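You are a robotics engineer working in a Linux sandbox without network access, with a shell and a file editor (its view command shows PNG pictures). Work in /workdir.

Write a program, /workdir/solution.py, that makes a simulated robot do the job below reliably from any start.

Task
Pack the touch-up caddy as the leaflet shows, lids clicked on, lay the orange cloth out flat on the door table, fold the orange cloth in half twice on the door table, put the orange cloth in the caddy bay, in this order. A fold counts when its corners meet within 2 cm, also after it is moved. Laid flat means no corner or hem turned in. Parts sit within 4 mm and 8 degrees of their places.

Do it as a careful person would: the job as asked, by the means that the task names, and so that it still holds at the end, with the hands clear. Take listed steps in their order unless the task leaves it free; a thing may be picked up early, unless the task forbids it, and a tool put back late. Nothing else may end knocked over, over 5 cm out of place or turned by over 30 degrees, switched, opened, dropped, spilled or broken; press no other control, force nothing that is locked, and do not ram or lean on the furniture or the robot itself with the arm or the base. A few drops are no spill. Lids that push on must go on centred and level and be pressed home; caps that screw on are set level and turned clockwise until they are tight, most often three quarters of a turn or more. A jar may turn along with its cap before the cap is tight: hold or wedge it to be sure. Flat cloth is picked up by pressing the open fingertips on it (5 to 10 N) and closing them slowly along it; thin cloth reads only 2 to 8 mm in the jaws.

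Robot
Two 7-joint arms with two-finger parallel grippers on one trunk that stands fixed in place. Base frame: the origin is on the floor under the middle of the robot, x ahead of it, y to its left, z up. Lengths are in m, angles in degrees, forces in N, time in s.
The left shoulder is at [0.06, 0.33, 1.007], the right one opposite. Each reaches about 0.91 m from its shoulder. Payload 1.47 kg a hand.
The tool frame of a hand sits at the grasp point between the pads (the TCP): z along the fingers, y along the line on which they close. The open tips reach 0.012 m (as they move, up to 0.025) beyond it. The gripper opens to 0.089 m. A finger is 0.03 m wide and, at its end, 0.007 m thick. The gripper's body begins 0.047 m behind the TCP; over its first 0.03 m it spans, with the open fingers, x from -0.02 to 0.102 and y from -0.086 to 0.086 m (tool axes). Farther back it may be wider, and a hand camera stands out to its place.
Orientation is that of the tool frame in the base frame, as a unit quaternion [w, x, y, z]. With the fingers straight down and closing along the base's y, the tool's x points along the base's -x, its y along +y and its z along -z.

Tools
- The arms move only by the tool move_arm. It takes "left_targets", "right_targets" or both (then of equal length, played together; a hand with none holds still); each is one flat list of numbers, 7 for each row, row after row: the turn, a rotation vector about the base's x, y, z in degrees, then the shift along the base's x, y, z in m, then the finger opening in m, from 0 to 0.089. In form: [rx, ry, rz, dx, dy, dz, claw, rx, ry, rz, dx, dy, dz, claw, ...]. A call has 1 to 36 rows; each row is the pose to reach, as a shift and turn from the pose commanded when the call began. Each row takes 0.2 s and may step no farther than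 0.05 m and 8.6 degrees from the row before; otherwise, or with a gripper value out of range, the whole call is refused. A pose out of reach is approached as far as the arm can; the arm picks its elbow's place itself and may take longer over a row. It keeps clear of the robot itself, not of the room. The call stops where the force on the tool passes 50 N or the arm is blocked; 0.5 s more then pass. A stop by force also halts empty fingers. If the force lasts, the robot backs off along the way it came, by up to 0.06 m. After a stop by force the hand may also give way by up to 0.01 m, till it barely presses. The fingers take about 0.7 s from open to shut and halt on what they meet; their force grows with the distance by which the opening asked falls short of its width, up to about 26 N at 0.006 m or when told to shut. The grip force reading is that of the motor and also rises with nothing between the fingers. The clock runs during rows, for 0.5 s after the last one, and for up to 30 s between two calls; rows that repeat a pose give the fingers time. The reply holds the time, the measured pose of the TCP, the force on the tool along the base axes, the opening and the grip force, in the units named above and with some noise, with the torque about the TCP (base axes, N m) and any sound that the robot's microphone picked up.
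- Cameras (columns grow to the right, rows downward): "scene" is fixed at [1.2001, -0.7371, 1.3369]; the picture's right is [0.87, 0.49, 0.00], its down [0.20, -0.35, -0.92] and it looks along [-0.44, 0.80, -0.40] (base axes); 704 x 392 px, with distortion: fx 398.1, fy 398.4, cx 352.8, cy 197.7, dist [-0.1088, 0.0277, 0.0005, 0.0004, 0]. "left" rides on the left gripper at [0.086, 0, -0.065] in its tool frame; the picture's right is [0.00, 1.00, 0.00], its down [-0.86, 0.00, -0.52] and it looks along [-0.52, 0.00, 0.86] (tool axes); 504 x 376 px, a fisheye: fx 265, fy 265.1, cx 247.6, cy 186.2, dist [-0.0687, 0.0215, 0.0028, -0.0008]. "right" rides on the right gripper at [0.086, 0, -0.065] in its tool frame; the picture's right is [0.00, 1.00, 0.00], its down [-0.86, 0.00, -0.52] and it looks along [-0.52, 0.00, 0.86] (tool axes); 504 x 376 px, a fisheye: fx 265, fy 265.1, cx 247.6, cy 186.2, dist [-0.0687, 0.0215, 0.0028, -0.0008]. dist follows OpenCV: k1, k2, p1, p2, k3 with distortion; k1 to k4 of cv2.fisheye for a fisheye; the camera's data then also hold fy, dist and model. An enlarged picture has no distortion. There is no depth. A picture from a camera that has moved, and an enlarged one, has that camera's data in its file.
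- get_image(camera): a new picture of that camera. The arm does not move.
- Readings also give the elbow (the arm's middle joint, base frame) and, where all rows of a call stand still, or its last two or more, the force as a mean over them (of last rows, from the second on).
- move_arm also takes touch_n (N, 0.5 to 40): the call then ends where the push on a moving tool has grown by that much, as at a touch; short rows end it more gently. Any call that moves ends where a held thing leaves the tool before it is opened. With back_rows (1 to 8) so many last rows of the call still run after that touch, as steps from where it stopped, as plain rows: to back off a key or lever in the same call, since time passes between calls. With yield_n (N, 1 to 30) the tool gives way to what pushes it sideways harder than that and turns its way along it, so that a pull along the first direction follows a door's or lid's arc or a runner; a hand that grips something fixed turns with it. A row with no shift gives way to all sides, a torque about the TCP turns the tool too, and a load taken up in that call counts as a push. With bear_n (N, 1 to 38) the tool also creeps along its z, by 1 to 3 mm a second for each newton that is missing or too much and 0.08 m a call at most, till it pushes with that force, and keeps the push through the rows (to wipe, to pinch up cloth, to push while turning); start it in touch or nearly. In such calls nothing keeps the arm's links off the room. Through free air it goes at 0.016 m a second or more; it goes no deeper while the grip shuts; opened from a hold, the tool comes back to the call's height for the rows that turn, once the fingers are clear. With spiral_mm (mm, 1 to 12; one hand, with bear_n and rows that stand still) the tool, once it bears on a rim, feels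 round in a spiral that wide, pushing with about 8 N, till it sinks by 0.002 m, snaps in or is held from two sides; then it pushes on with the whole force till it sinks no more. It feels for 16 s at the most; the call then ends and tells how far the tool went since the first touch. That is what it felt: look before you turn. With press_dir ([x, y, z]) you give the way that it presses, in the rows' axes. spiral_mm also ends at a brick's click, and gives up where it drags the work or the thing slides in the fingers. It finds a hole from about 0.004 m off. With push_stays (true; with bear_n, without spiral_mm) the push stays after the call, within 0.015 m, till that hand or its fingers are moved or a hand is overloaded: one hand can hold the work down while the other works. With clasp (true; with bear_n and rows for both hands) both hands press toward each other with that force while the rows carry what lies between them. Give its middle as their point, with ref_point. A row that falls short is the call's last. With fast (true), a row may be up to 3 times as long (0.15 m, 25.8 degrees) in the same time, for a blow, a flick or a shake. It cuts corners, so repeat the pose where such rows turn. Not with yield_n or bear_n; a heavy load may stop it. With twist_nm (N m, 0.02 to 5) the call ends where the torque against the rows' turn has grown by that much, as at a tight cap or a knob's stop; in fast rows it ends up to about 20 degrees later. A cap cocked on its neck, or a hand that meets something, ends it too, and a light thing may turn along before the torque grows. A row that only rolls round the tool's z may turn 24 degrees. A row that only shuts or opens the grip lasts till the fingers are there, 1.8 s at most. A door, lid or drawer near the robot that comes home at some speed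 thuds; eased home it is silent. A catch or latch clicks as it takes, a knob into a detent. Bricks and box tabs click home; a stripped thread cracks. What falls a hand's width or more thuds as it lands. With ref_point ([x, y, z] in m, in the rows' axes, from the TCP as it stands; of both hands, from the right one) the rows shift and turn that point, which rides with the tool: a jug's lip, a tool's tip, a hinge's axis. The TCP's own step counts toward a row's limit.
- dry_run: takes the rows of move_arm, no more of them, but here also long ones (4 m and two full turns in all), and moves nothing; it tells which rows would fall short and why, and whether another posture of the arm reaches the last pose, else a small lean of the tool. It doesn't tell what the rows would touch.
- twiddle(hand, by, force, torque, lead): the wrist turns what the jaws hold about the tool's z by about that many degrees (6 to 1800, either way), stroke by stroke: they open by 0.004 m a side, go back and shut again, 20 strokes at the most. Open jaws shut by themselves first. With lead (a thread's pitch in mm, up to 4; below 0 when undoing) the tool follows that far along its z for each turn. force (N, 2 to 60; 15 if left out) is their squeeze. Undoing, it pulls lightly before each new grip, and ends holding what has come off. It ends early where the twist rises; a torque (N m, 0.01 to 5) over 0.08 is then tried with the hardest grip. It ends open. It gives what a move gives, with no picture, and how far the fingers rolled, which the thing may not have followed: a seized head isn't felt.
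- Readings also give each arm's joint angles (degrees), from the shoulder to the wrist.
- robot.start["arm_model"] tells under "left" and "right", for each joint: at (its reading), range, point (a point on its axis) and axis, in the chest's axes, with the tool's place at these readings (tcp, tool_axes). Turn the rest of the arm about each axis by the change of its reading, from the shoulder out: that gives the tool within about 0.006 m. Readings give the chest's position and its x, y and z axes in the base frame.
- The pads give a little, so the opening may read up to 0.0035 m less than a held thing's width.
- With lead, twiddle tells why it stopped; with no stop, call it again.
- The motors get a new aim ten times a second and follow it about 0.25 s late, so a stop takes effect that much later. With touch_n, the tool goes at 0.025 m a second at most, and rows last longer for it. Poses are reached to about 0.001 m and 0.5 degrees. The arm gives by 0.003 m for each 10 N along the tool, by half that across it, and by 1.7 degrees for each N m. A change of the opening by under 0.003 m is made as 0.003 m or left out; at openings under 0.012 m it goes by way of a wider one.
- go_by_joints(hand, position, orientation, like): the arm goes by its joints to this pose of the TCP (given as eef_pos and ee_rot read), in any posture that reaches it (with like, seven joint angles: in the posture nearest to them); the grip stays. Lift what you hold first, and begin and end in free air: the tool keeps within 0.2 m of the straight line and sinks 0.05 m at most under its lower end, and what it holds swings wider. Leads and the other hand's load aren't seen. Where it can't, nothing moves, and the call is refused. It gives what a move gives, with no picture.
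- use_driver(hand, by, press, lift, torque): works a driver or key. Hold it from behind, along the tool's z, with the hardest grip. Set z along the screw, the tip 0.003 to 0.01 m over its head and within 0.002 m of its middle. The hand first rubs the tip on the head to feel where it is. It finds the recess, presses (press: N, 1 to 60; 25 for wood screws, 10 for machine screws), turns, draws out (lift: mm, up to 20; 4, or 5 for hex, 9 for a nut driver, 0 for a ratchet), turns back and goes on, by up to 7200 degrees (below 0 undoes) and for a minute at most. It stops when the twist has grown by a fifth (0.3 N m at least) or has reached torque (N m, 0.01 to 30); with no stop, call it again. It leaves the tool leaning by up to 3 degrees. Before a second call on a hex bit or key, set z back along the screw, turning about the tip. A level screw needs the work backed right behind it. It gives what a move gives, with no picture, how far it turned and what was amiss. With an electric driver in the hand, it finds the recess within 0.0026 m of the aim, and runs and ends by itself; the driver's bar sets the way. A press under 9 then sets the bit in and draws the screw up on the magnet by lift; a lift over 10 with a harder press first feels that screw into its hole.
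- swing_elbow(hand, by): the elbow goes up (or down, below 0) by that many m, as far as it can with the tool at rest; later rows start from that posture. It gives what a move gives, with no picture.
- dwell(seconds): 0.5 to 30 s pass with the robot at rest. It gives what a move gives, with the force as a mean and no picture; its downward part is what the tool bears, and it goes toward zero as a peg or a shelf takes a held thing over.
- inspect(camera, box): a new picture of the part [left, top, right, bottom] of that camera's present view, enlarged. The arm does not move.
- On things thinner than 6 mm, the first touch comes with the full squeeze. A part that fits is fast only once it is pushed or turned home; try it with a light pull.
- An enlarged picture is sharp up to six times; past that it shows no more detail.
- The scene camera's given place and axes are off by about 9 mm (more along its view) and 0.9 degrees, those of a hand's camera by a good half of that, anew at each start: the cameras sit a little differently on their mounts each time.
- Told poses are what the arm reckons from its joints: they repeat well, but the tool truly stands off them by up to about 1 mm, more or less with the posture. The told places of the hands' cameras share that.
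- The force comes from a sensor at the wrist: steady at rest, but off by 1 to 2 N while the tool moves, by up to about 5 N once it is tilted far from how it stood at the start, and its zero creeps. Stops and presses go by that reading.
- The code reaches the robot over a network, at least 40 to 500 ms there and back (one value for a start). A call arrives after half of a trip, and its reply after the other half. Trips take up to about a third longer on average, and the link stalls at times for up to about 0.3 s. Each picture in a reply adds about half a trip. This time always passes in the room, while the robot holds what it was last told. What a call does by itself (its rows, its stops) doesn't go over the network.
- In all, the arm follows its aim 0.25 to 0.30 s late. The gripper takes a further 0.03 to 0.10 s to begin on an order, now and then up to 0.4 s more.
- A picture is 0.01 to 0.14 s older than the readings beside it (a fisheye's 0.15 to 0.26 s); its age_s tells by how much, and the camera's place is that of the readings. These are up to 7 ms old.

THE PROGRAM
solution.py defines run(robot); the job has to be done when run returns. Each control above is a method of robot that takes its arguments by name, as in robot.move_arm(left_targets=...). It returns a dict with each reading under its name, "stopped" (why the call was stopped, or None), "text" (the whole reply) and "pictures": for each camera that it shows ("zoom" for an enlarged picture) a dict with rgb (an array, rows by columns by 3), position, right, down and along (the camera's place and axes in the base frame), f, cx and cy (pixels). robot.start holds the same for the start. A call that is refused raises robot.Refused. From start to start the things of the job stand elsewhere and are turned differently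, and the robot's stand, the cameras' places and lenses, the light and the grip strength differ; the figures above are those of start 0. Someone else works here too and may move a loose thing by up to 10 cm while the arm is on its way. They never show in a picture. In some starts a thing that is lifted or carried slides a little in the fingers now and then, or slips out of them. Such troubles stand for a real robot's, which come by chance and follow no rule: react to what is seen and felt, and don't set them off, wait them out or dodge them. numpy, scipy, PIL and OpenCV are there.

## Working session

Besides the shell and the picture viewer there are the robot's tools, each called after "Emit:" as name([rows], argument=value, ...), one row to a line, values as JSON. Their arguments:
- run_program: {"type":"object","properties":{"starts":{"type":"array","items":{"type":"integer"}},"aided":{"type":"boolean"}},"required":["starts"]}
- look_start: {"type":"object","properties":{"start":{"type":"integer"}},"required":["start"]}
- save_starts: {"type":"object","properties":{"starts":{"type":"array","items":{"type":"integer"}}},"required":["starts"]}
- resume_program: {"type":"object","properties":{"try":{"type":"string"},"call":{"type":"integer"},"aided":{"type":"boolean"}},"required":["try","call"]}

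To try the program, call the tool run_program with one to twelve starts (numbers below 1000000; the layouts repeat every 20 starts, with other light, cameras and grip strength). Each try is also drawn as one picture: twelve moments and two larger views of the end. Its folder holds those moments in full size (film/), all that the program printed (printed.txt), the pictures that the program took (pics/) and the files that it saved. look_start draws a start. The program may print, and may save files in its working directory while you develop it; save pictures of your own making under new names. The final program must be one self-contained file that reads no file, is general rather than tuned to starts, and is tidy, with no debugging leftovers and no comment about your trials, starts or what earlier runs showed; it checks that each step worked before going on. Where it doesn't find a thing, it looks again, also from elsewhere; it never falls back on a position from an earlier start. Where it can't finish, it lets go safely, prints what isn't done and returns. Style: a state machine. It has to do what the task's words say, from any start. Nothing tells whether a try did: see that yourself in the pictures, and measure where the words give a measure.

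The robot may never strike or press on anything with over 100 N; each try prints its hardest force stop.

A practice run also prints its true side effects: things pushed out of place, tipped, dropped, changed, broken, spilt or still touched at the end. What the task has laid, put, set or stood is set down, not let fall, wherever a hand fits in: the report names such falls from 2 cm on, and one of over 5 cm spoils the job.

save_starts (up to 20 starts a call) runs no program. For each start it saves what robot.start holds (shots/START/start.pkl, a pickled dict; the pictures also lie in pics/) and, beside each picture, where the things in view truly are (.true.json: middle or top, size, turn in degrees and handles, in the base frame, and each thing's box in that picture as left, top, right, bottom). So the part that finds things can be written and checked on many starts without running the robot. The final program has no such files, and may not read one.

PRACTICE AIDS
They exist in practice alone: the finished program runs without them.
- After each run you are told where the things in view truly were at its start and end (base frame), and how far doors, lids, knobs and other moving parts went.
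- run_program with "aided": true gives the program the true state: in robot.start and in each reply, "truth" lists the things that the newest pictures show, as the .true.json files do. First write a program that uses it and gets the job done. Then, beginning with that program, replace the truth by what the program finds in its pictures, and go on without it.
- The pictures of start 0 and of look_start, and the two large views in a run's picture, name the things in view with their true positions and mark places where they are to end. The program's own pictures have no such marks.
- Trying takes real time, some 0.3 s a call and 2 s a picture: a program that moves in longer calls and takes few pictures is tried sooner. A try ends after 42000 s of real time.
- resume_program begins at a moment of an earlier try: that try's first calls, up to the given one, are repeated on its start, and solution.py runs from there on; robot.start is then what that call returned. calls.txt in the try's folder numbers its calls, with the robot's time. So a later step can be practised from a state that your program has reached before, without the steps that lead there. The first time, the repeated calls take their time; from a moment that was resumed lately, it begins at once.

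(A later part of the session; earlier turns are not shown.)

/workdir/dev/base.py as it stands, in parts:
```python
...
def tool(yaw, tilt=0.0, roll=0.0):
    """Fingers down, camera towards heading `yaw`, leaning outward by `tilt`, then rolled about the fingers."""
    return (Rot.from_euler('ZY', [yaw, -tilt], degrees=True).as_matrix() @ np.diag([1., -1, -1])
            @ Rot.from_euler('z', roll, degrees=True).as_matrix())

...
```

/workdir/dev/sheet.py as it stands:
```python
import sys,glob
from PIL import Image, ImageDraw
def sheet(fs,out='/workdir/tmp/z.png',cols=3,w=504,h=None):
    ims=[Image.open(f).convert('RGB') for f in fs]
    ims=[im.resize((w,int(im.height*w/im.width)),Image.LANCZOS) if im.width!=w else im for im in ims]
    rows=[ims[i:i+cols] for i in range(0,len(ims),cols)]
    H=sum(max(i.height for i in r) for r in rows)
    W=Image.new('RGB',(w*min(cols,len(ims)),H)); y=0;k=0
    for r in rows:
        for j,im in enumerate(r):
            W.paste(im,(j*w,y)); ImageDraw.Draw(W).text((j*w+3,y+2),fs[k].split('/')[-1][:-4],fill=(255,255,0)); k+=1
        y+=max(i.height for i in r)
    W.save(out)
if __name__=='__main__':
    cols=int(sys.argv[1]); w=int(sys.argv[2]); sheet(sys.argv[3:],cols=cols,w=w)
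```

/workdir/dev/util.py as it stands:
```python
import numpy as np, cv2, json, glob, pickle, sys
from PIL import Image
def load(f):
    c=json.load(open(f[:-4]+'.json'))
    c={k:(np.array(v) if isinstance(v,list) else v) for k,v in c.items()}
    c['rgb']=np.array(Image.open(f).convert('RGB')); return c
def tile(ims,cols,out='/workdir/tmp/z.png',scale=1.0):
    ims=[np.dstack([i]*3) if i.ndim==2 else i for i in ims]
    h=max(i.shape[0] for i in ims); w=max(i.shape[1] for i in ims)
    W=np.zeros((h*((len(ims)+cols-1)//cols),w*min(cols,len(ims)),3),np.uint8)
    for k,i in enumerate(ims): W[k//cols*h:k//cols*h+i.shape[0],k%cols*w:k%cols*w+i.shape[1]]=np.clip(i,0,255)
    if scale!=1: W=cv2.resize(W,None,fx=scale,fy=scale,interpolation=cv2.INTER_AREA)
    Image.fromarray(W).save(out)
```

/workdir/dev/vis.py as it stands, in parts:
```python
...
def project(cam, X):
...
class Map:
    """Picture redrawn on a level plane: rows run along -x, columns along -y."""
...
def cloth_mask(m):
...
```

View /workdir/tmp/z.png

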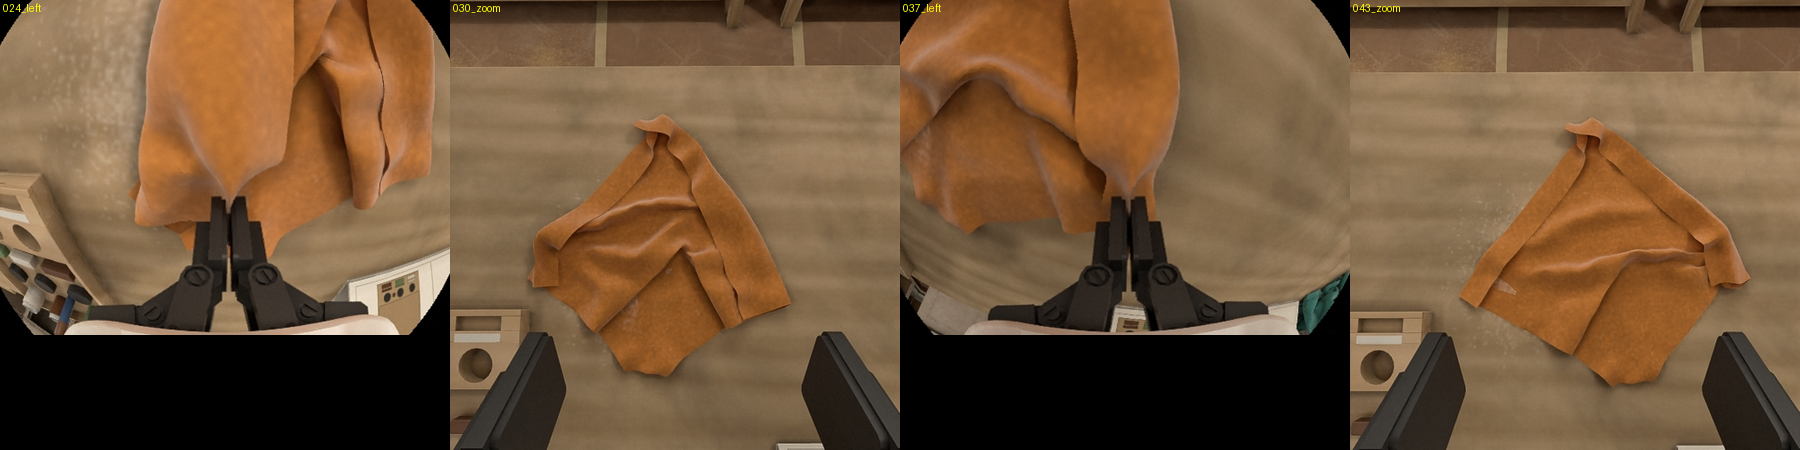

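```bash
cd /workdir
python3 dev/sheet.py 4 450 shots/{2,4,8,12,17,11}/pics/000_right.png shots/11/pics/000_scene.png shots/11/pics/000_left.png
```

```text
(no output)
```

View /workdir/tmp/z.png

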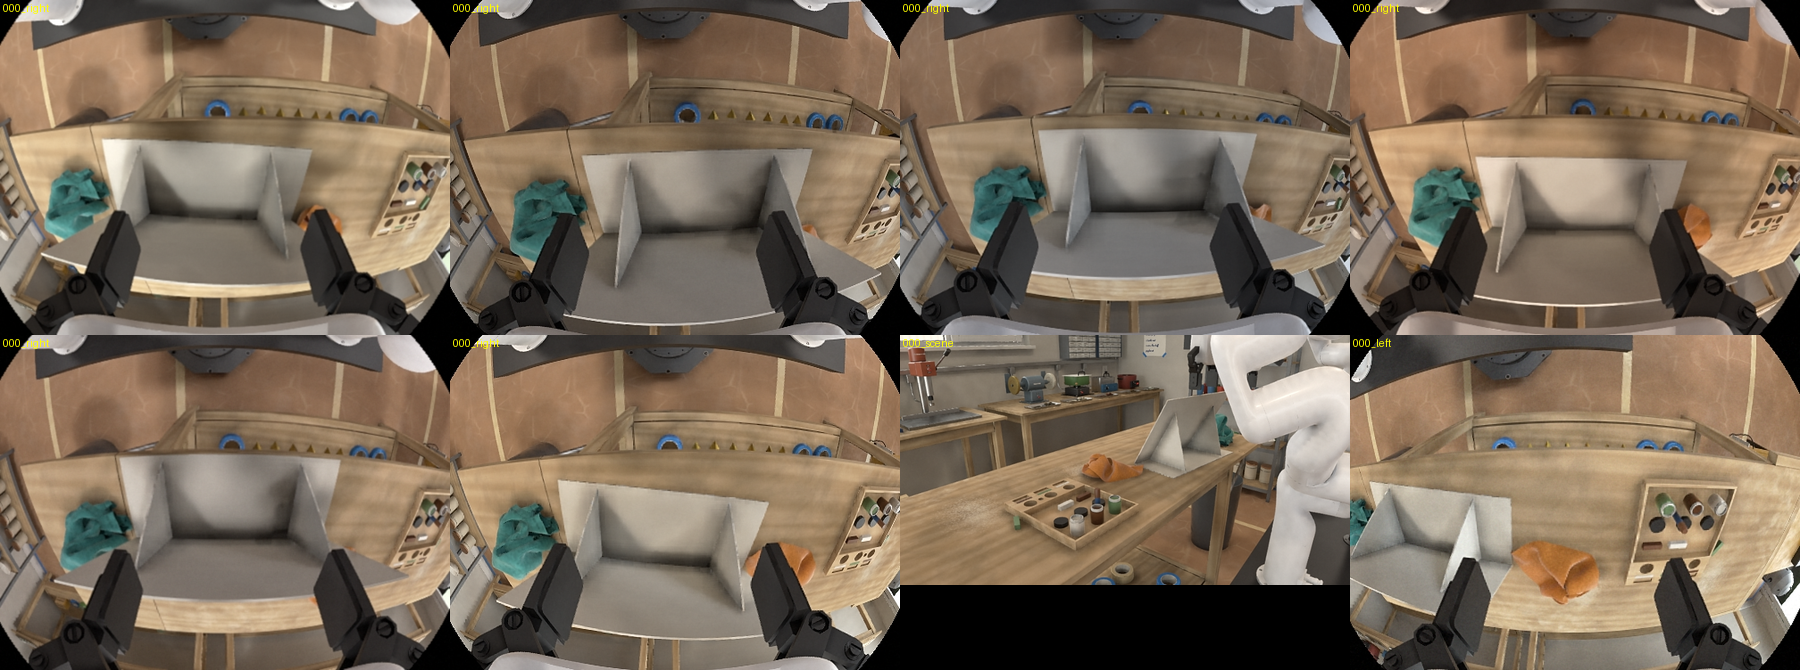

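```bash
cd /workdir; cat > tmp/t1.py <<'EOF'
exec(open('dev/util.py').read()); exec(open('dev/vis.py').read())
ims=[]
for i,cn in ((11,'scene'),(11,'left'),(12,'right'),(2,'right')):
    c=load(f'shots/{i}/pics/000_{cn}.png'); T={t['name']:t for t in json.load(open(f'shots/{i}/pics/000_right.true.json'))['things']}['leaflet']
    a=np.radians(T['yaw']-90); U=np.array([np.cos(a),np.sin(a),0]); V=np.array([-np.sin(a),np.cos(a),0]); O=np.array([*T['centre'][:2],0.88])
    im=cv2.resize(c['rgb'],None,fx=3,fy=3,interpolation=cv2.INTER_CUBIC)
    def poly(P):
        P=np.array(P+P[:1]); Q=np.vstack([np.linspace(P[k],P[k+1],12) for k in range(len(P)-1)])
        uv=project(c,O+Q[:,:1]*U+Q[:,1:2]*V+Q[:,2:]*[0,0,1])*3+1
        for p in uv: cv2.circle(im,tuple(map(int,p)),2,(255,0,0),-1)
    t=0.0965-0.141
    poly([(-.0965,-.21,0),(-.0965,.21,0),(.0965,.21,0),(.0965,-.21,0)])
    poly([(t,-.21,.265),(t,.21,.265),(.0965,.21,0),(.0965,-.21,0)])
    for g in (-.126,.126): poly([(-.085,g,0),(.0965-.141*.8,g,.265*.8),(.09,g,0)])
    ims.append(im[100:800,950:1850] if cn=='scene' else im[400:1100,0:900] if cn=='left' else im[400:1100,300:1200])
tile(ims,2,scale=0.8)
EOF
python3 tmp/t1.py
```

```text
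(no output)
```

View /workdir/tmp/z.png

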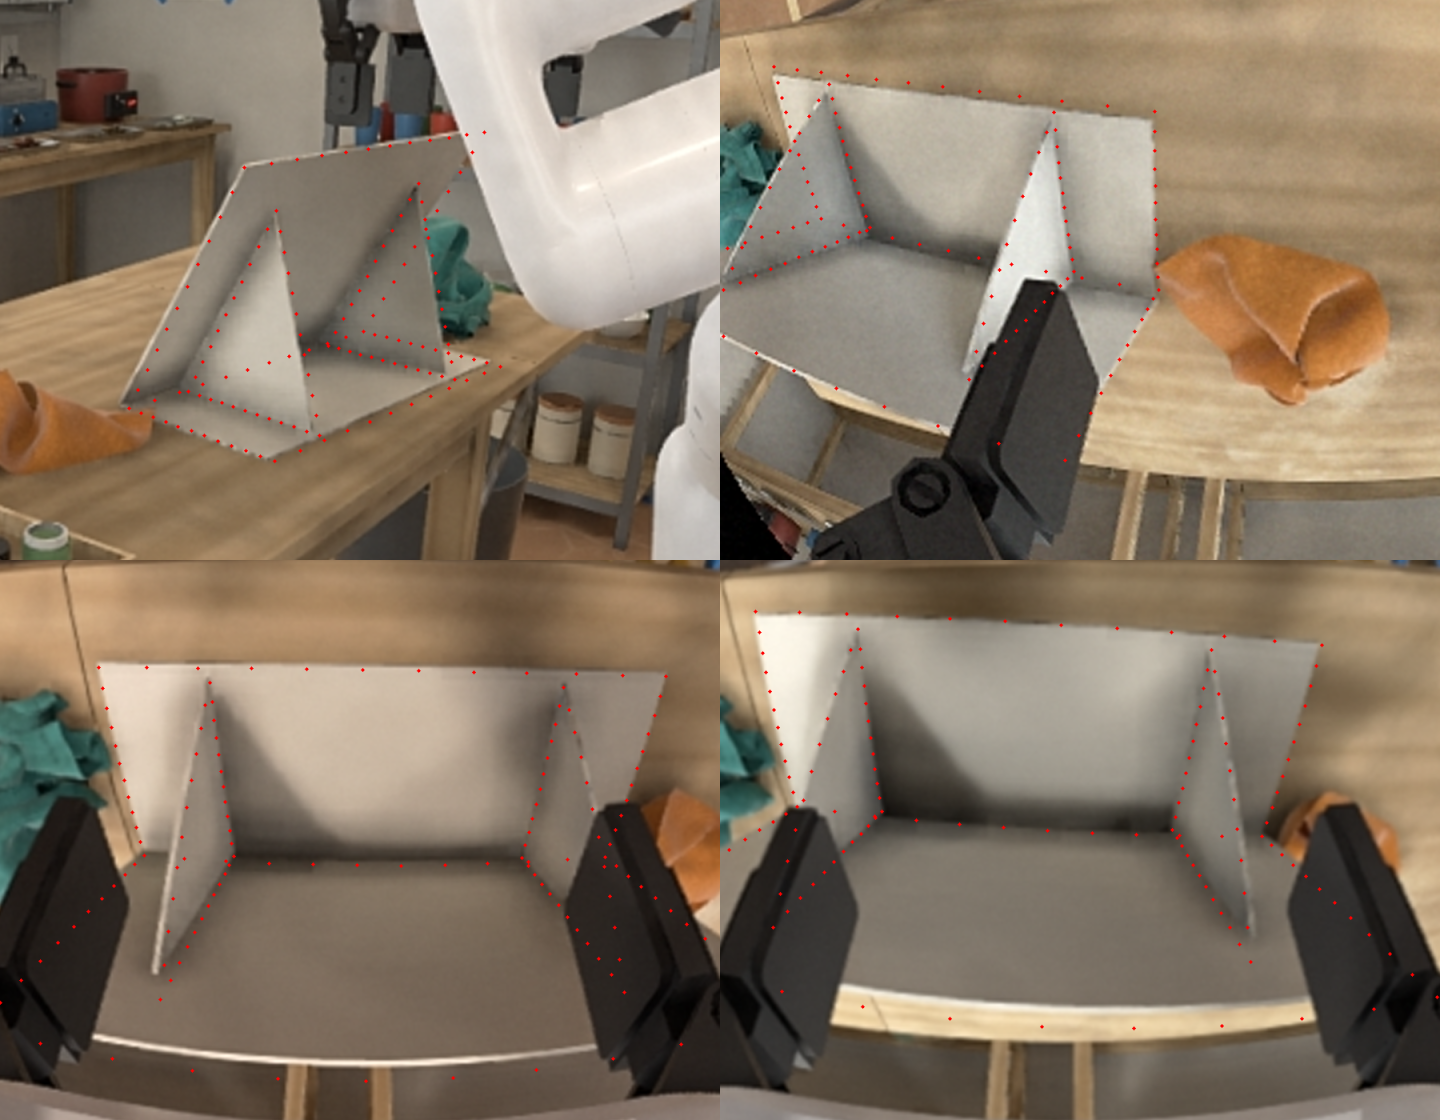

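```bash
cd /workdir
cat > dev/motion.py <<'EOF'
import numpy as np, cv2, json, pickle
from scipy.spatial.transform import Rotation as Rot

TABLE = 0.88
UP = np.array([0.0, 0.0, 1.0])
WIDE = 0.089

def unit(v):
    v = np.asarray(v, float)
    return v / np.maximum(np.linalg.norm(v, axis=-1, keepdims=True), 1e-9)

def heading(v): return float(np.degrees(np.arctan2(v[1], v[0])))

def wrap(angle, period=360.0): return (angle + period / 2) % period - period / 2

def tool(yaw, tilt=0.0):
    return Rot.from_euler('ZY', [yaw, -tilt], degrees=True).as_matrix() @ np.diag([1.0, -1.0, -1.0])

def tip_length(width): return 0.025 - 2.2 * (width - 0.012) ** 2

class Arm:
    def __init__(self, side):
        self.side = side
        self.shoulder = np.array([0.06, 0.33 if side == 'left' else -0.33, 1.007])
        self.claw = WIDE
    def read(self, reply):
        self.p = np.array(reply[self.side + '_eef_pos'])
        w, x, y, z = reply[self.side + '_ee_rot']
        self.R = Rot.from_quat([x, y, z, w]).as_matrix()
        self.width = reply[self.side + '_width']
        self.force = np.array(reply[self.side + '_contact_force'])
        self.joints = reply[self.side + '_joint angles']
    def reaches(self, p, R):
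        d = p - 0.247 * R[:, 2] - self.shoulder
        return np.linalg.norm(d - 0.076 * unit(d - (d @ R[:, 2]) * R[:, 2])) < 0.63
    def tips_at(self, xy, height, yaw=0.0, tilt=0.0, width=0.0):
        """Pose with the fingertips that high over the table, leaning as little over `tilt` as the reach allows."""
        for lean in np.arange(tilt, 89):
            R = tool(yaw, lean)
            p = np.array([xy[0], xy[1], TABLE + height + 0.013 * abs(R[2, 0])]) - tip_length(width) * R[:, 2]
            if self.reaches(p, R): return p, R
        raise ValueError('out of reach %s %s %s' % (self.side, xy, yaw))

class Rig:
    def __init__(self, robot):
        self.robot = robot
        self.left, self.right = Arm('left'), Arm('right')
        self.read(robot.start)
    def read(self, reply):
        self.left.read(reply); self.right.read(reply); self.reply = reply
        return reply['stopped']
    def move(self, plans, step=0.045, turn=8.0, still=0, **options):
        """plans: for each arm that moves, equally many goals (position, orientation[, opening]); None keeps a value."""
        tracks = {arm: [(arm.p, arm.R, arm.claw)] for arm in plans}
        for goals in zip(*plans.values()):
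            legs = {}
            for arm, goal in zip(plans, goals):
                last = tracks[arm][-1]
                p, R, claw = [a if b is None else b for a, b in zip(last, (*goal, None))]
                legs[arm] = last, np.asarray(p) - last[0], Rot.from_matrix(R @ last[1].T).as_rotvec(), claw - last[2]
            n = int(np.ceil(max(max(np.linalg.norm(d) / step, np.degrees(np.linalg.norm(r)) / turn, 1) for _, d, r, _ in legs.values())))
            for arm, ((p, R, claw), d, r, c) in legs.items():
                tracks[arm] += [(p + d * s, Rot.from_rotvec(r * s).as_matrix() @ R, claw + c * s) for s in np.arange(1, n + 1) / n]
        tracks = {arm: t[1:] + t[-1:] * still for arm, t in tracks.items()}
        for first in range(0, len(tracks[arm]), 36):
            rows = {}
            for arm, track in tracks.items():
                part = track[first:first + 36]
                arm.claw = part[-1][2]
                rows[arm.side + '_targets'] = [float(v) for p, R, claw in part for v in (
                    *Rot.from_matrix(R @ arm.R.T).as_rotvec(degrees=True), *(p - arm.p), np.clip(claw, 0, WIDE))]
            stopped = self.read(self.robot.move_arm(**rows, **options))
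            if stopped: return stopped
    def go(self, arm, *goals, **options): return self.move({arm: goals}, **options)
    def swing(self, arm, p, R, like):
        x, y, z, w = Rot.from_matrix(R).as_quat()
        return self.read(self.robot.go_by_joints(hand=arm.side, position=[float(v) for v in p], orientation=[w, x, y, z], like=like))

def eye_pose(position, yaw=0.0, tilt=31.0):
    R = tool(yaw, tilt)
    return np.array(position) - R @ [0.086, 0, -0.065], R
EOF
cat > dev/dbg.py <<'EOF'
def truth(r):
    d = {}
    for t in r.get('truth', []): d.setdefault(t['name'], t)
    return d
def log(*a):
    with open('log.txt', 'a') as f: print(*a, file=f)
def aim(rig, arm, pts, margin=6):
    R = arm.R; right = R @ [0, 1, 0]; down = R @ [-0.857, 0, -0.515]; along = R @ [-0.515, 0, 0.857]
    cam = dict(position=arm.p + R @ [0.086, 0, -0.065], right=right, down=down, along=along, f=265., cx=248., cy=186., dist=[-0.0687, 0.0215, 0.0028, -0.0008], model='fisheye')
    uv = project(cam, pts); lo = np.maximum(uv.min(0) - margin, 0); hi = np.minimum(uv.max(0) + margin, [504, 376])
    r = rig.robot.inspect(camera=arm.side, box=[int(lo[0]), int(lo[1]), int(hi[0]), int(hi[1])])
    return r['pictures']['zoom'], truth(r)
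def ring(c, hx, hy, z=TABLE): return np.array([[c[0] + a * hx, c[1] + b * hy, z] for a in (-1, 0, 1) for b in (-1, 0, 1)])
EOF
cat > dev/e6.py <<'EOF'
def pinch(rig, spots, w=0.04, n=8, press=0.0015):
    down = {}
    for arm, (xy, yaw) in spots.items():
        R = arm.tips_at(xy, 0.0, yaw, 0, w)[1]; t = np.degrees(np.arcsin(R[2, 0])) - 1e-6
        down[arm] = [(*arm.tips_at(xy, 0.07, yaw, t, w), w), arm.tips_at(xy, 0.006, yaw, t, w)]
        spots[arm] = xy, yaw, t
    rig.move(down, still=1)
    rig.move({arm: [arm.tips_at(xy, -press, yaw, t, w)] for arm, (xy, yaw, t) in spots.items()}, still=1)
    f0 = [a.force[2] for a in spots]; z0 = [a.p[2] for a in spots]
    rig.move({a: [(a.p - a.R[:, 2] * (tip_length(c) - tip_length(w)), None, c) for c in np.linspace(w, 0, n + 1)[1:]] for a in spots}, still=2)
    print('pinch F', f0, [a.force[2] for a in spots], 'z', z0, 'w', [a.width for a in spots])
def survey(rig, yc):
    L, Rr = rig.left, rig.right
    rig.move({L: [(*eye_pose([0.55, yc - 0.33, 1.33], 0, 40), WIDE)], Rr: [([0.42, -0.22, 1.15], tool(0, 30), WIDE)]}, still=1)
    cam, T = aim(rig, L, ring((0.6, yc - 0.35), 0.2, 0.26)); c = T.get('orange cloth')
    print('CL', c and (c['own_corners'], c['lies_open']))
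    m = Map(cam, (0.6, yc - 0.33), (0.22, 0.32)); return (m, *cloth_mask(m))
def two_lay(rig, a, b, yc, H):
    L, Rr = rig.left, rig.right
    if a[1] < b[1]: a, b = b, a
    u = unit(a - b); yaw = heading(u) - 90
    pinch(rig, {L: (a - 0.016 * u, yaw), Rr: (b + 0.016 * u, yaw)})
    D = np.linalg.norm(a - b) - 0.04; y = yc - 0.38
    def both(x, h, t=0): return {L: L.tips_at((x, y + D / 2), h, 0, t), Rr: Rr.tips_at((x, y - D / 2), h, 0, t)}
    g = both(0.62, H + 0.02, 10)
    rig.move({arm: [(arm.p + 0.04 * UP, None), g[arm]] for arm in g}, still=2)
    print('up', L.width, Rr.width, L.force, Rr.force)
    y0 = L.p[1]; s = rig.go(L, (L.p + [0, 0.08, 0], None), step=0.02, touch_n=2.5)
    D += L.p[1] - y0 - 0.004; print('taut', bool(s), round(D, 3), L.width, Rr.width, L.force, Rr.force)
    H = 0.26 if D < 0.28 else 0.19
    rig.robot.get_image(camera='scene')
    gs = [both(0.76, H + 0.02, 35), both(0.74, H - 0.01, 35), both(0.47, 0.02, 20), both(0.435, 0.006, 20)]
    rig.move({arm: [g[arm] for g in gs] for arm in (L, Rr)}, step=0.035)
    print('laid', L.width, Rr.width, L.force, Rr.force)
    rig.move({arm: [(None, None, 0.03), (None, None), (arm.p + [-0.02, 0, 0.06], None)] for arm in (L, Rr)})
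def run(robot):
    rig = Rig(robot); L, Rr = rig.left, rig.right; T = truth(robot.start); yc = T['door table']['top'][1]; yb = yc + 0.18
    rig.move({L: [([*L.p[:2], 1.25], None)] * 2, Rr: [([0.3, Rr.p[1], 1.22], None), ([0.3, -0.2, 1.25], None)]})
    rig.swing(Rr, [0.38, -0.25, 1.2], tool(0, 30), [10, -30, 0, 100, 0, 70, 10]); print(Rr.joints)
    rig.swing(L, *eye_pose([0.62, yb, 1.24]), [-30, 0, 0, 80, 15, 60, -35])
    rack = ring((0.672, yb), 0.05, 0.12, 0.904)
    for pos, yaw, tilt in (([0.62, yb, 1.24], 0, 31), ([0.62, yb + 0.03, 1.13], 60, 30), ([0.55, yb, 1.13], 0, 55), ([0.64, yb - 0.06, 1.13], -45, 35), ([0.70, yb, 1.11], 0, 20)):
        rig.go(L, eye_pose(pos, yaw, tilt), still=2); aim(rig, L, rack)
    rig.go(L, eye_pose([0.66, yc - 0.12, 1.27], 0, 36), still=1)
    cam, T2 = aim(rig, L, ring((0.68, yc - 0.14), 0.2, 0.2))
    mask, rim = cloth_mask(Map(cam, (0.7, yc - 0.13), 0.22))
    lf = T['leaflet']; a = np.radians(lf['yaw'] - 90); U = np.array([np.cos(a), np.sin(a)]); V = np.array([-U[1], U[0]]); O = np.array(lf['centre'][:2])
    k = np.array(T2['orange cloth']['own_corners'][3][:2]); d = unit(rim.mean(0) - k)
    for s in np.arange(0.03, 0.15, 0.005):
        g = k + s * d
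        if (g - O) @ U > 0.0965 + 0.055 or (g - O) @ V > 0.21 + 0.075: break
    print('first grasp', s, g)
    pinch(rig, {L: (g, 0)})
    rig.go(L, (L.p + [0.01, 0.02, 0.06], None), L.tips_at((0.6, yc - 0.06), 0.4, 0, 20)); print(L.width)
    def hold(O, U, back=0):
        R = tool(heading(U), 60); return np.array([*(O - 0.058 * U - 0.126 * np.array([-U[1], U[0]])), TABLE + 0.06]) - back * R[:, 2], R
    Rr.claw = 0.06
    print(rig.go(Rr, hold(O, U, 0.13), hold(O, U, 0.04), hold(O, U), still=1), Rr.joints)
    rig.go(Rr, (None, None, 0), still=1); print('gusset', Rr.width, Rr.force)
    robot.get_image(camera='right')
    print(rig.go(Rr, hold(O + [0.03, 0.015], U), hold(np.array([0.92, O[1] + 0.015]), np.array([1., 0])), step=0.03), Rr.force, Rr.joints)
    rig.go(Rr, (None, None, 0.05), (Rr.p - 0.08 * Rr.R[:, 2], None), ([0.45, -0.22, 1.15], tool(0, 30)))
    x = 0.57
    rig.go(L, L.tips_at((x, yc - 0.06), 0.36, 0, 15), L.tips_at((x, yc - 0.46), 0.03), L.tips_at((x, yc - 0.55), 0.008), step=0.04)
    rig.go(L, (None, None, 0.03), (None, None), (L.p + [0, -0.01, 0.07], None))
    m, mask, rim = survey(rig, yc)
    D = np.linalg.norm(rim[:, None] - rim[None], axis=2); i, j = np.unravel_index(D.argmax(), D.shape)
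    two_lay(rig, rim[i], rim[j], yc, 0.24)
    survey(rig, yc)
EOF
sed -i '/^TABLE = 0.88/d; /^def unit/d' dev/vis.py; cat dev/motion.py dev/vis.py dev/dbg.py dev/e6.py > solution.py; python3 -c "import solution"
```

```text
(no output)
```

Emit:
run_program(starts=[3,8,11,17], aided=true)

```text
start 3: the program ran to its end; ended at 107 s after 38 calls; force stops 0; side effects: none; picture: runs/010_start3/film.png
truly, at the start (base frame, m): white touch-up jar middle [0.47, 0.748, 0.906], turned 90.0 degrees; white wax stick middle [0.59, 0.68, 0.892], turned 90.0 degrees; sage touch-up jar middle [0.47, 0.612, 0.906], turned 90.0 degrees; sage wax stick middle [0.59, 0.748, 0.892], turned 90.0 degrees; walnut touch-up jar middle [0.47, 0.68, 0.906], turned 90.0 degrees; walnut wax stick middle [0.59, 0.612, 0.892], turned 90.0 degrees; stain marker middle [0.5, 0.646, 0.921], turned 90.0 degrees; jar lid middle [0.53, 0.612, 0.891], turned 90.0 degrees; jar lid middle [0.53, 0.68, 0.891], turned 90.0 degrees; jar lid middle [0.53, 0.748, 0.891], turned 90.0 degrees; orange cloth middle [0.733, 0.427, 0.899], its own corners [[0.759, 0.375, 0.881], [0.823, 0.455, 0.882], [0.754, 0.511, 0.887], [0.638, 0.309, 0.881]], 32% lying open; door table top [0.7, 0.5, 0.88], turned 90.0 degrees; caddy bay top [0.53, 0.68, 0.885], turned 90.0 degrees; leaflet middle [0.47, 0.07, 1.013], turned 90.0 degrees; teal t-shirt middle [0.556, -0.252, 0.918], its own corners (two of the hem, then the upper outer ends) [[0.637, -0.264, 0.882], [0.548, -0.279, 0.881], [0.537, -0.152, 0.881], [0.61, -0.327, 0.882]], the middle of its top edge [0.468, -0.192, 0.882], 16% lying open
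truly, at the end (base frame, m): white touch-up jar middle [0.47, 0.748, 0.906], turned 90.0 degrees; white wax stick middle [0.59, 0.68, 0.892], turned 90.0 degrees; sage touch-up jar middle [0.47, 0.612, 0.906], turned 90.0 degrees; sage wax stick middle [0.59, 0.748, 0.892], turned 90.0 degrees; walnut touch-up jar middle [0.47, 0.68, 0.906], turned 90.0 degrees; walnut wax stick middle [0.59, 0.612, 0.892], turned 90.0 degrees; stain marker middle [0.5, 0.646, 0.921], turned 90.0 degrees; jar lid middle [0.53, 0.612, 0.891], turned 90.0 degrees; jar lid middle [0.53, 0.68, 0.891], turned 90.0 degrees; jar lid middle [0.53, 0.748, 0.891], turned 90.0 degrees; orange cloth middle [0.474, 0.075, 0.884], its own corners [[0.64, 0.11, 0.882], [0.382, 0.266, 0.882], [0.575, 0.06, 0.881], [0.438, -0.102, 0.881]], 57% lying open; door table top [0.7, 0.5, 0.88], turned 90.0 degrees; caddy bay top [0.53, 0.68, 0.885], turned 90.0 degrees; teal t-shirt middle [0.556, -0.252, 0.918], its own corners (two of the hem, then the upper outer ends) [[0.637, -0.264, 0.882], [0.548, -0.279, 0.881], [0.537, -0.152, 0.881], [0.61, -0.327, 0.882]], the middle of its top edge [0.468, -0.192, 0.882], 16% lying open
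[35.8, -48.0, -7.5, 127.1, -20.6, 74.4, 30.6]
first grasp 0.03 [0.65464541 0.33395857]
pinch F [np.float64(3.7)] [np.float64(4.0)] z [np.float64(0.9046)] w [0.0061]
0.002
None [-24.4, -48.5, 69.9, 156.5, -50.2, 1.2, 105.4]
gusset 0.0027 [ 0.2 -0.9 -0.5]
None [ 0.3 -1.2 -0.5] [-147.7, -58.6, 157.5, 60.3, -38.2, 10.8, 64.4]
CL ([[0.612, 0.095, 0.886], [0.581, 0.343, 0.882], [0.428, 0.07, 0.881], [0.555, -0.055, 0.881]], 0.69)
pinch F [np.float64(4.7), np.float64(5.0)] [np.float64(3.3), np.float64(3.6)] z [np.float64(0.9045), np.float64(0.9053)] w [0.0054, 0.002]
up 0.0017 0.002 [-0.1 -0.3 -0.4] [ 0.  -0.1  0.1]
taut True 0.394 0.002 0.002 [ 0.1 -2.1  0.1] [-0.1  2.   0.1]
laid 0.002 0.002 [ 0.2 -1.9  0.5] [0.1 1.8 0.4]
CL ([[0.64, 0.11, 0.882], [0.382, 0.266, 0.882], [0.575, 0.06, 0.881], [0.438, -0.102, 0.881]], 0.57)

start 8: the program ran to its end; ended at 87 s after 38 calls; force stops 0; side effects: none; picture: runs/010_start8/film.png
truly, at the start (base frame, m): white touch-up jar middle [0.47, 0.748, 0.906], turned 90.0 degrees; white wax stick middle [0.59, 0.68, 0.892], turned 90.0 degrees; sage touch-up jar middle [0.47, 0.612, 0.906], turned 90.0 degrees; sage wax stick middle [0.602, 0.749, 0.892], turned -152.0 degrees; walnut touch-up jar middle [0.47, 0.68, 0.906], turned 90.0 degrees; walnut wax stick middle [0.59, 0.612, 0.892], turned 90.0 degrees; stain marker middle [0.5, 0.646, 0.921], turned 90.0 degrees; jar lid middle [0.53, 0.612, 0.891], turned 90.0 degrees; jar lid middle [0.53, 0.68, 0.891], turned 90.0 degrees; jar lid middle [0.53, 0.748, 0.891], turned 90.0 degrees; orange cloth middle [0.641, 0.341, 0.902], its own corners [[0.662, 0.318, 0.881], [0.718, 0.388, 0.882], [0.66, 0.405, 0.929], [0.576, 0.234, 0.9]], 24% lying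 open; door table top [0.7, 0.5, 0.88], turned 90.0 degrees; caddy bay top [0.531, 0.68, 0.885], turned 90.0 degrees; leaflet middle [0.488, 0.073, 1.013], turned 90.0 degrees; touch-up caddy middle [0.57, 0.68, 0.892], turned 90.0 degrees
truly, at the end (base frame, m): white touch-up jar middle [0.47, 0.748, 0.906], turned 90.0 degrees; white wax stick middle [0.59, 0.68, 0.892], turned 90.0 degrees; sage touch-up jar middle [0.47, 0.612, 0.906], turned 90.0 degrees; sage wax stick middle [0.602, 0.749, 0.892], turned -152.0 degrees; walnut touch-up jar middle [0.47, 0.68, 0.906], turned 90.0 degrees; walnut wax stick middle [0.59, 0.612, 0.892], turned 90.0 degrees; stain marker middle [0.5, 0.646, 0.921], turned 90.0 degrees; jar lid middle [0.53, 0.612, 0.891], turned 90.0 degrees; jar lid middle [0.53, 0.68, 0.891], turned 90.0 degrees; jar lid middle [0.53, 0.748, 0.891], turned 90.0 degrees; orange cloth middle [0.481, 0.106, 0.887], its own corners [[0.442, 0.31, 0.883], [0.62, 0.071, 0.882], [0.442, -0.028, 0.93], [0.581, 0.137, 0.881]], 44% lying open; door table top [0.7, 0.5, 0.88], turned 90.0 degrees; caddy bay top [0.531, 0.68, 0.885], turned 90.0 degrees; teal t-shirt middle [0.556, -0.252, 0.918], its own corners (two of the hem, then the upper outer ends) [[0.637, -0.264, 0.882], [0.548, -0.279, 0.881], [0.537, -0.152, 0.881], [0.61, -0.328, 0.882]], the middle of its top edge [0.468, -0.192, 0.882], 16% lying open
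[35.9, -47.9, -7.6, 127.0, -20.4, 74.3, 30.2]
first grasp 0.12499999999999994 [0.64151167 0.3404576 ]
pinch F [np.float64(8.6)] [np.float64(8.2)] z [np.float64(0.9071)] w [0.0056]
0.002
None [-30.3, -47.5, 72.0, 153.1, -55.4, -0.3, 109.4]
gusset 0.0031 [ 1.3 -0.2 -1.2]
None [ 0.9 -1.  -1.2] [-147.9, -58.9, 158.0, 59.7, -39.0, 11.3, 64.9]
CL ([[0.489, 0.2, 0.881], [0.592, 0.156, 0.893], [0.597, -0.016, 0.887], [0.474, 0.059, 0.917]], 0.31)
pinch F [np.float64(5.3), np.float64(5.9)] [np.float64(4.5), np.float64(4.1)] z [np.float64(0.9055), np.float64(0.9062)] w [0.0017, 0.0017]
up 0.0017 0.0017 [-0.3 -0.1 -0.1] [ 0.1 -0.2 -0.5]
taut False 0.325 0.0017 0.0017 [ 0.   0.  -0.1] [ 0.3  0.1 -0.5]
laid 0.0017 0.0017 [0.  0.1 0.2] [ 0.5 -0.5 -0.2]
CL ([[0.442, 0.31, 0.883], [0.62, 0.071, 0.882], [0.442, -0.028, 0.93], [0.581, 0.137, 0.881]], 0.44)

start 11: the program ran to its end; ended at 97 s after 38 calls; force stops 0; side effects: none; picture: runs/010_start11/film.png
truly, at the start (base frame, m): white touch-up jar middle [0.47, 0.648, 0.906], turned 90.0 degrees; white wax stick middle [0.59, 0.58, 0.892], turned 90.0 degrees; sage touch-up jar middle [0.47, 0.512, 0.906], turned 90.0 degrees; sage wax stick middle [0.62, 0.718, 0.887], turned 151.0 degrees; walnut touch-up jar middle [0.47, 0.58, 0.906], turned 90.0 degrees; walnut wax stick middle [0.59, 0.512, 0.892], turned 90.0 degrees; stain marker middle [0.5, 0.546, 0.921], turned 90.0 degrees; jar lid middle [0.53, 0.512, 0.891], turned 90.0 degrees; jar lid middle [0.53, 0.58, 0.891], turned 90.0 degrees; jar lid middle [0.53, 0.648, 0.891], turned 90.0 degrees; orange cloth middle [0.691, 0.309, 0.901], its own corners [[0.722, 0.27, 0.881], [0.77, 0.352, 0.881], [0.7, 0.385, 0.92], [0.613, 0.186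, 0.88]], 31% lying open; door table top [0.7, 0.4, 0.88], turned 90.0 degrees; caddy bay top [0.531, 0.58, 0.885], turned 90.0 degrees; leaflet middle [0.538, -0.017, 1.013], turned 82.0 degrees
truly, at the end (base frame, m): white touch-up jar middle [0.47, 0.648, 0.906], turned 90.0 degrees; white wax stick middle [0.59, 0.58, 0.892], turned 90.0 degrees; sage touch-up jar middle [0.47, 0.512, 0.906], turned 90.0 degrees; sage wax stick middle [0.62, 0.718, 0.887], turned 151.0 degrees; walnut touch-up jar middle [0.47, 0.58, 0.906], turned 90.0 degrees; walnut wax stick middle [0.59, 0.512, 0.892], turned 90.0 degrees; stain marker middle [0.5, 0.546, 0.921], turned 90.0 degrees; jar lid middle [0.53, 0.512, 0.891], turned 90.0 degrees; jar lid middle [0.53, 0.58, 0.891], turned 90.0 degrees; jar lid middle [0.53, 0.648, 0.891], turned 90.0 degrees; orange cloth middle [0.49, -0.013, 0.885], its own corners [[0.659, 0.0, 0.885], [0.429, 0.189, 0.881], [0.578, -0.028, 0.881], [0.508, -0.158, 0.881]], 56% lying open; door table top [0.7, 0.4, 0.88], turned 90.0 degrees; caddy bay top [0.531, 0.58, 0.885], turned 90.0 degrees; teal t-shirt middle [0.556, -0.352, 0.918], its own corners (two of the hem, then the upper outer ends) [[0.637, -0.364, 0.882], [0.548, -0.379, 0.881], [0.537, -0.252, 0.881], [0.61, -0.428, 0.882]], the middle of its top edge [0.468, -0.292, 0.882], 16% lying open
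[35.9, -47.9, -7.4, 127.1, -20.6, 74.5, 30.4]
first grasp 0.08499999999999996 [0.658436   0.25783711]
pinch F [np.float64(3.6)] [np.float64(3.8)] z [np.float64(0.9054)] w [0.0041]
0.0019
None [-40.6, -51.7, 68.7, 155.5, -65.1, -7.1, 116.9]
gusset 0.0033 [-0.1 -0.1 -1. ]
None [ 0.  0. -1.] [-156.9, -51.4, 162.0, 70.5, -55.2, 3.7, 73.2]
CL ([[0.656, 0.025, 0.883], [0.588, 0.172, 0.881], [0.462, 0.048, 0.881], [0.547, -0.077, 0.881]], 0.61)
pinch F [np.float64(6.1), np.float64(5.2)] [np.float64(4.3), np.float64(5.6)] z [np.float64(0.9049), np.float64(0.9061)] w [0.0015, 0.0067]
up 0.0015 0.0015 [-0.4 -0.6 -0.4] [-0.1  0.4 -1. ]
taut True 0.346 0.0015 0.0015 [-0.4 -3.  -0.4] [ 0.1  2.6 -0.6]
laid 0.0015 0.0015 [-0.1 -3.3  0.4] [ 0.2  2.9 -0.1]
CL ([[0.659, 0.0, 0.885], [0.429, 0.189, 0.881], [0.578, -0.028, 0.881], [0.508, -0.158, 0.881]], 0.56)

start 17: the program ran to its end; ended at 85 s after 38 calls; force stops 0; side effects: none; picture: runs/010_start17/film.png
truly, at the start (base frame, m): white touch-up jar middle [0.47, 0.748, 0.906], turned 90.0 degrees; white wax stick middle [0.59, 0.68, 0.892], turned 90.0 degrees; sage touch-up jar middle [0.47, 0.612, 0.906], turned 90.0 degrees; sage wax stick middle [0.638, 0.819, 0.887], turned 172.0 degrees; walnut touch-up jar middle [0.47, 0.68, 0.906], turned 90.0 degrees; walnut wax stick middle [0.59, 0.612, 0.892], turned 90.0 degrees; stain marker middle [0.5, 0.646, 0.921], turned 90.0 degrees; jar lid middle [0.53, 0.612, 0.891], turned 90.0 degrees; jar lid middle [0.53, 0.68, 0.891], turned 90.0 degrees; jar lid middle [0.53, 0.748, 0.891], turned 90.0 degrees; orange cloth middle [0.726, 0.369, 0.9], its own corners [[0.737, 0.349, 0.881], [0.799, 0.414, 0.886], [0.731, 0.457, 0.881], [0.667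, 0.252, 0.881]], 29% lying open; door table top [0.7, 0.5, 0.88], turned 90.0 degrees; caddy bay top [0.531, 0.68, 0.885], turned 90.0 degrees; leaflet middle [0.47, 0.07, 1.013], turned 90.0 degrees
truly, at the end (base frame, m): white touch-up jar middle [0.47, 0.748, 0.906], turned 90.0 degrees; white wax stick middle [0.59, 0.68, 0.892], turned 90.0 degrees; sage touch-up jar middle [0.47, 0.612, 0.906], turned 90.0 degrees; sage wax stick middle [0.638, 0.819, 0.887], turned 172.0 degrees; walnut touch-up jar middle [0.47, 0.68, 0.906], turned 90.0 degrees; walnut wax stick middle [0.59, 0.612, 0.892], turned 90.0 degrees; stain marker middle [0.5, 0.646, 0.921], turned 90.0 degrees; jar lid middle [0.53, 0.612, 0.891], turned 90.0 degrees; jar lid middle [0.53, 0.68, 0.891], turned 90.0 degrees; jar lid middle [0.53, 0.748, 0.891], turned 90.0 degrees; orange cloth middle [0.463, 0.108, 0.885], its own corners [[0.567, 0.107, 0.882], [0.424, 0.319, 0.881], [0.598, 0.082, 0.883], [0.434, -0.087, 0.881]], 45% lying open; door table top [0.7, 0.5, 0.88], turned 90.0 degrees; caddy bay top [0.531, 0.68, 0.885], turned 90.0 degrees; teal t-shirt middle [0.556, -0.252, 0.918], its own corners (two of the hem, then the upper outer ends) [[0.637, -0.264, 0.882], [0.548, -0.279, 0.881], [0.537, -0.152, 0.881], [0.61, -0.328, 0.882]], the middle of its top edge [0.468, -0.192, 0.882], 16% lying open
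[36.0, -47.9, -7.6, 126.9, -20.5, 74.5, 30.4]
first grasp 0.03 [0.67801425 0.27990495]
pinch F [np.float64(5.0)] [np.float64(4.5)] z [np.float64(0.9054)] w [0.0021]
0.0021
None [-24.0, -47.9, 69.6, 156.3, -51.2, 2.0, 106.4]
gusset 0.0032 [ 0.9 -1.3  0.1]
None [ 0.8 -1.7  0.2] [-147.8, -58.5, 157.3, 60.6, -39.0, 10.4, 65.3]
CL ([[0.622, 0.197, 0.881], [0.494, 0.31, 0.881], [0.513, 0.179, 0.881], [0.564, -0.075, 0.881]], 0.46)
pinch F [np.float64(5.6), np.float64(4.0)] [np.float64(4.9), np.float64(3.3)] z [np.float64(0.905), np.float64(0.9048)] w [0.0021, 0.0021]
up 0.0021 0.0021 [-0.2 -0.2  0. ] [ 0.3 -0.3 -0.1]
taut True 0.376 0.0021 0.0021 [-0.2 -2.5 -0.1] [ 0.3  2.4 -0.3]
laid 0.0021 0.0021 [ 0.  -2.2  0.2] [0.2 1.6 0.4]
CL ([[0.567, 0.107, 0.882], [0.424, 0.319, 0.881], [0.598, 0.082, 0.883], [0.434, -0.087, 0.881]], 0.45)
```

```bash
cd /workdir; n=$(ls -d runs/* | tail -1 | cut -c6-8); python3 dev/sheet.py 4 450 $(for d in runs/$n*; do ls $d/pics/*zoom.png | tail -2 | head -1; done) $(for d in runs/$n*; do ls $d/pics/*scene.png | tail -1; done)  $(for d in runs/$n*; do ls $d/pics/*zoom.png | tail -1; done)
```

```text
(no output)
```

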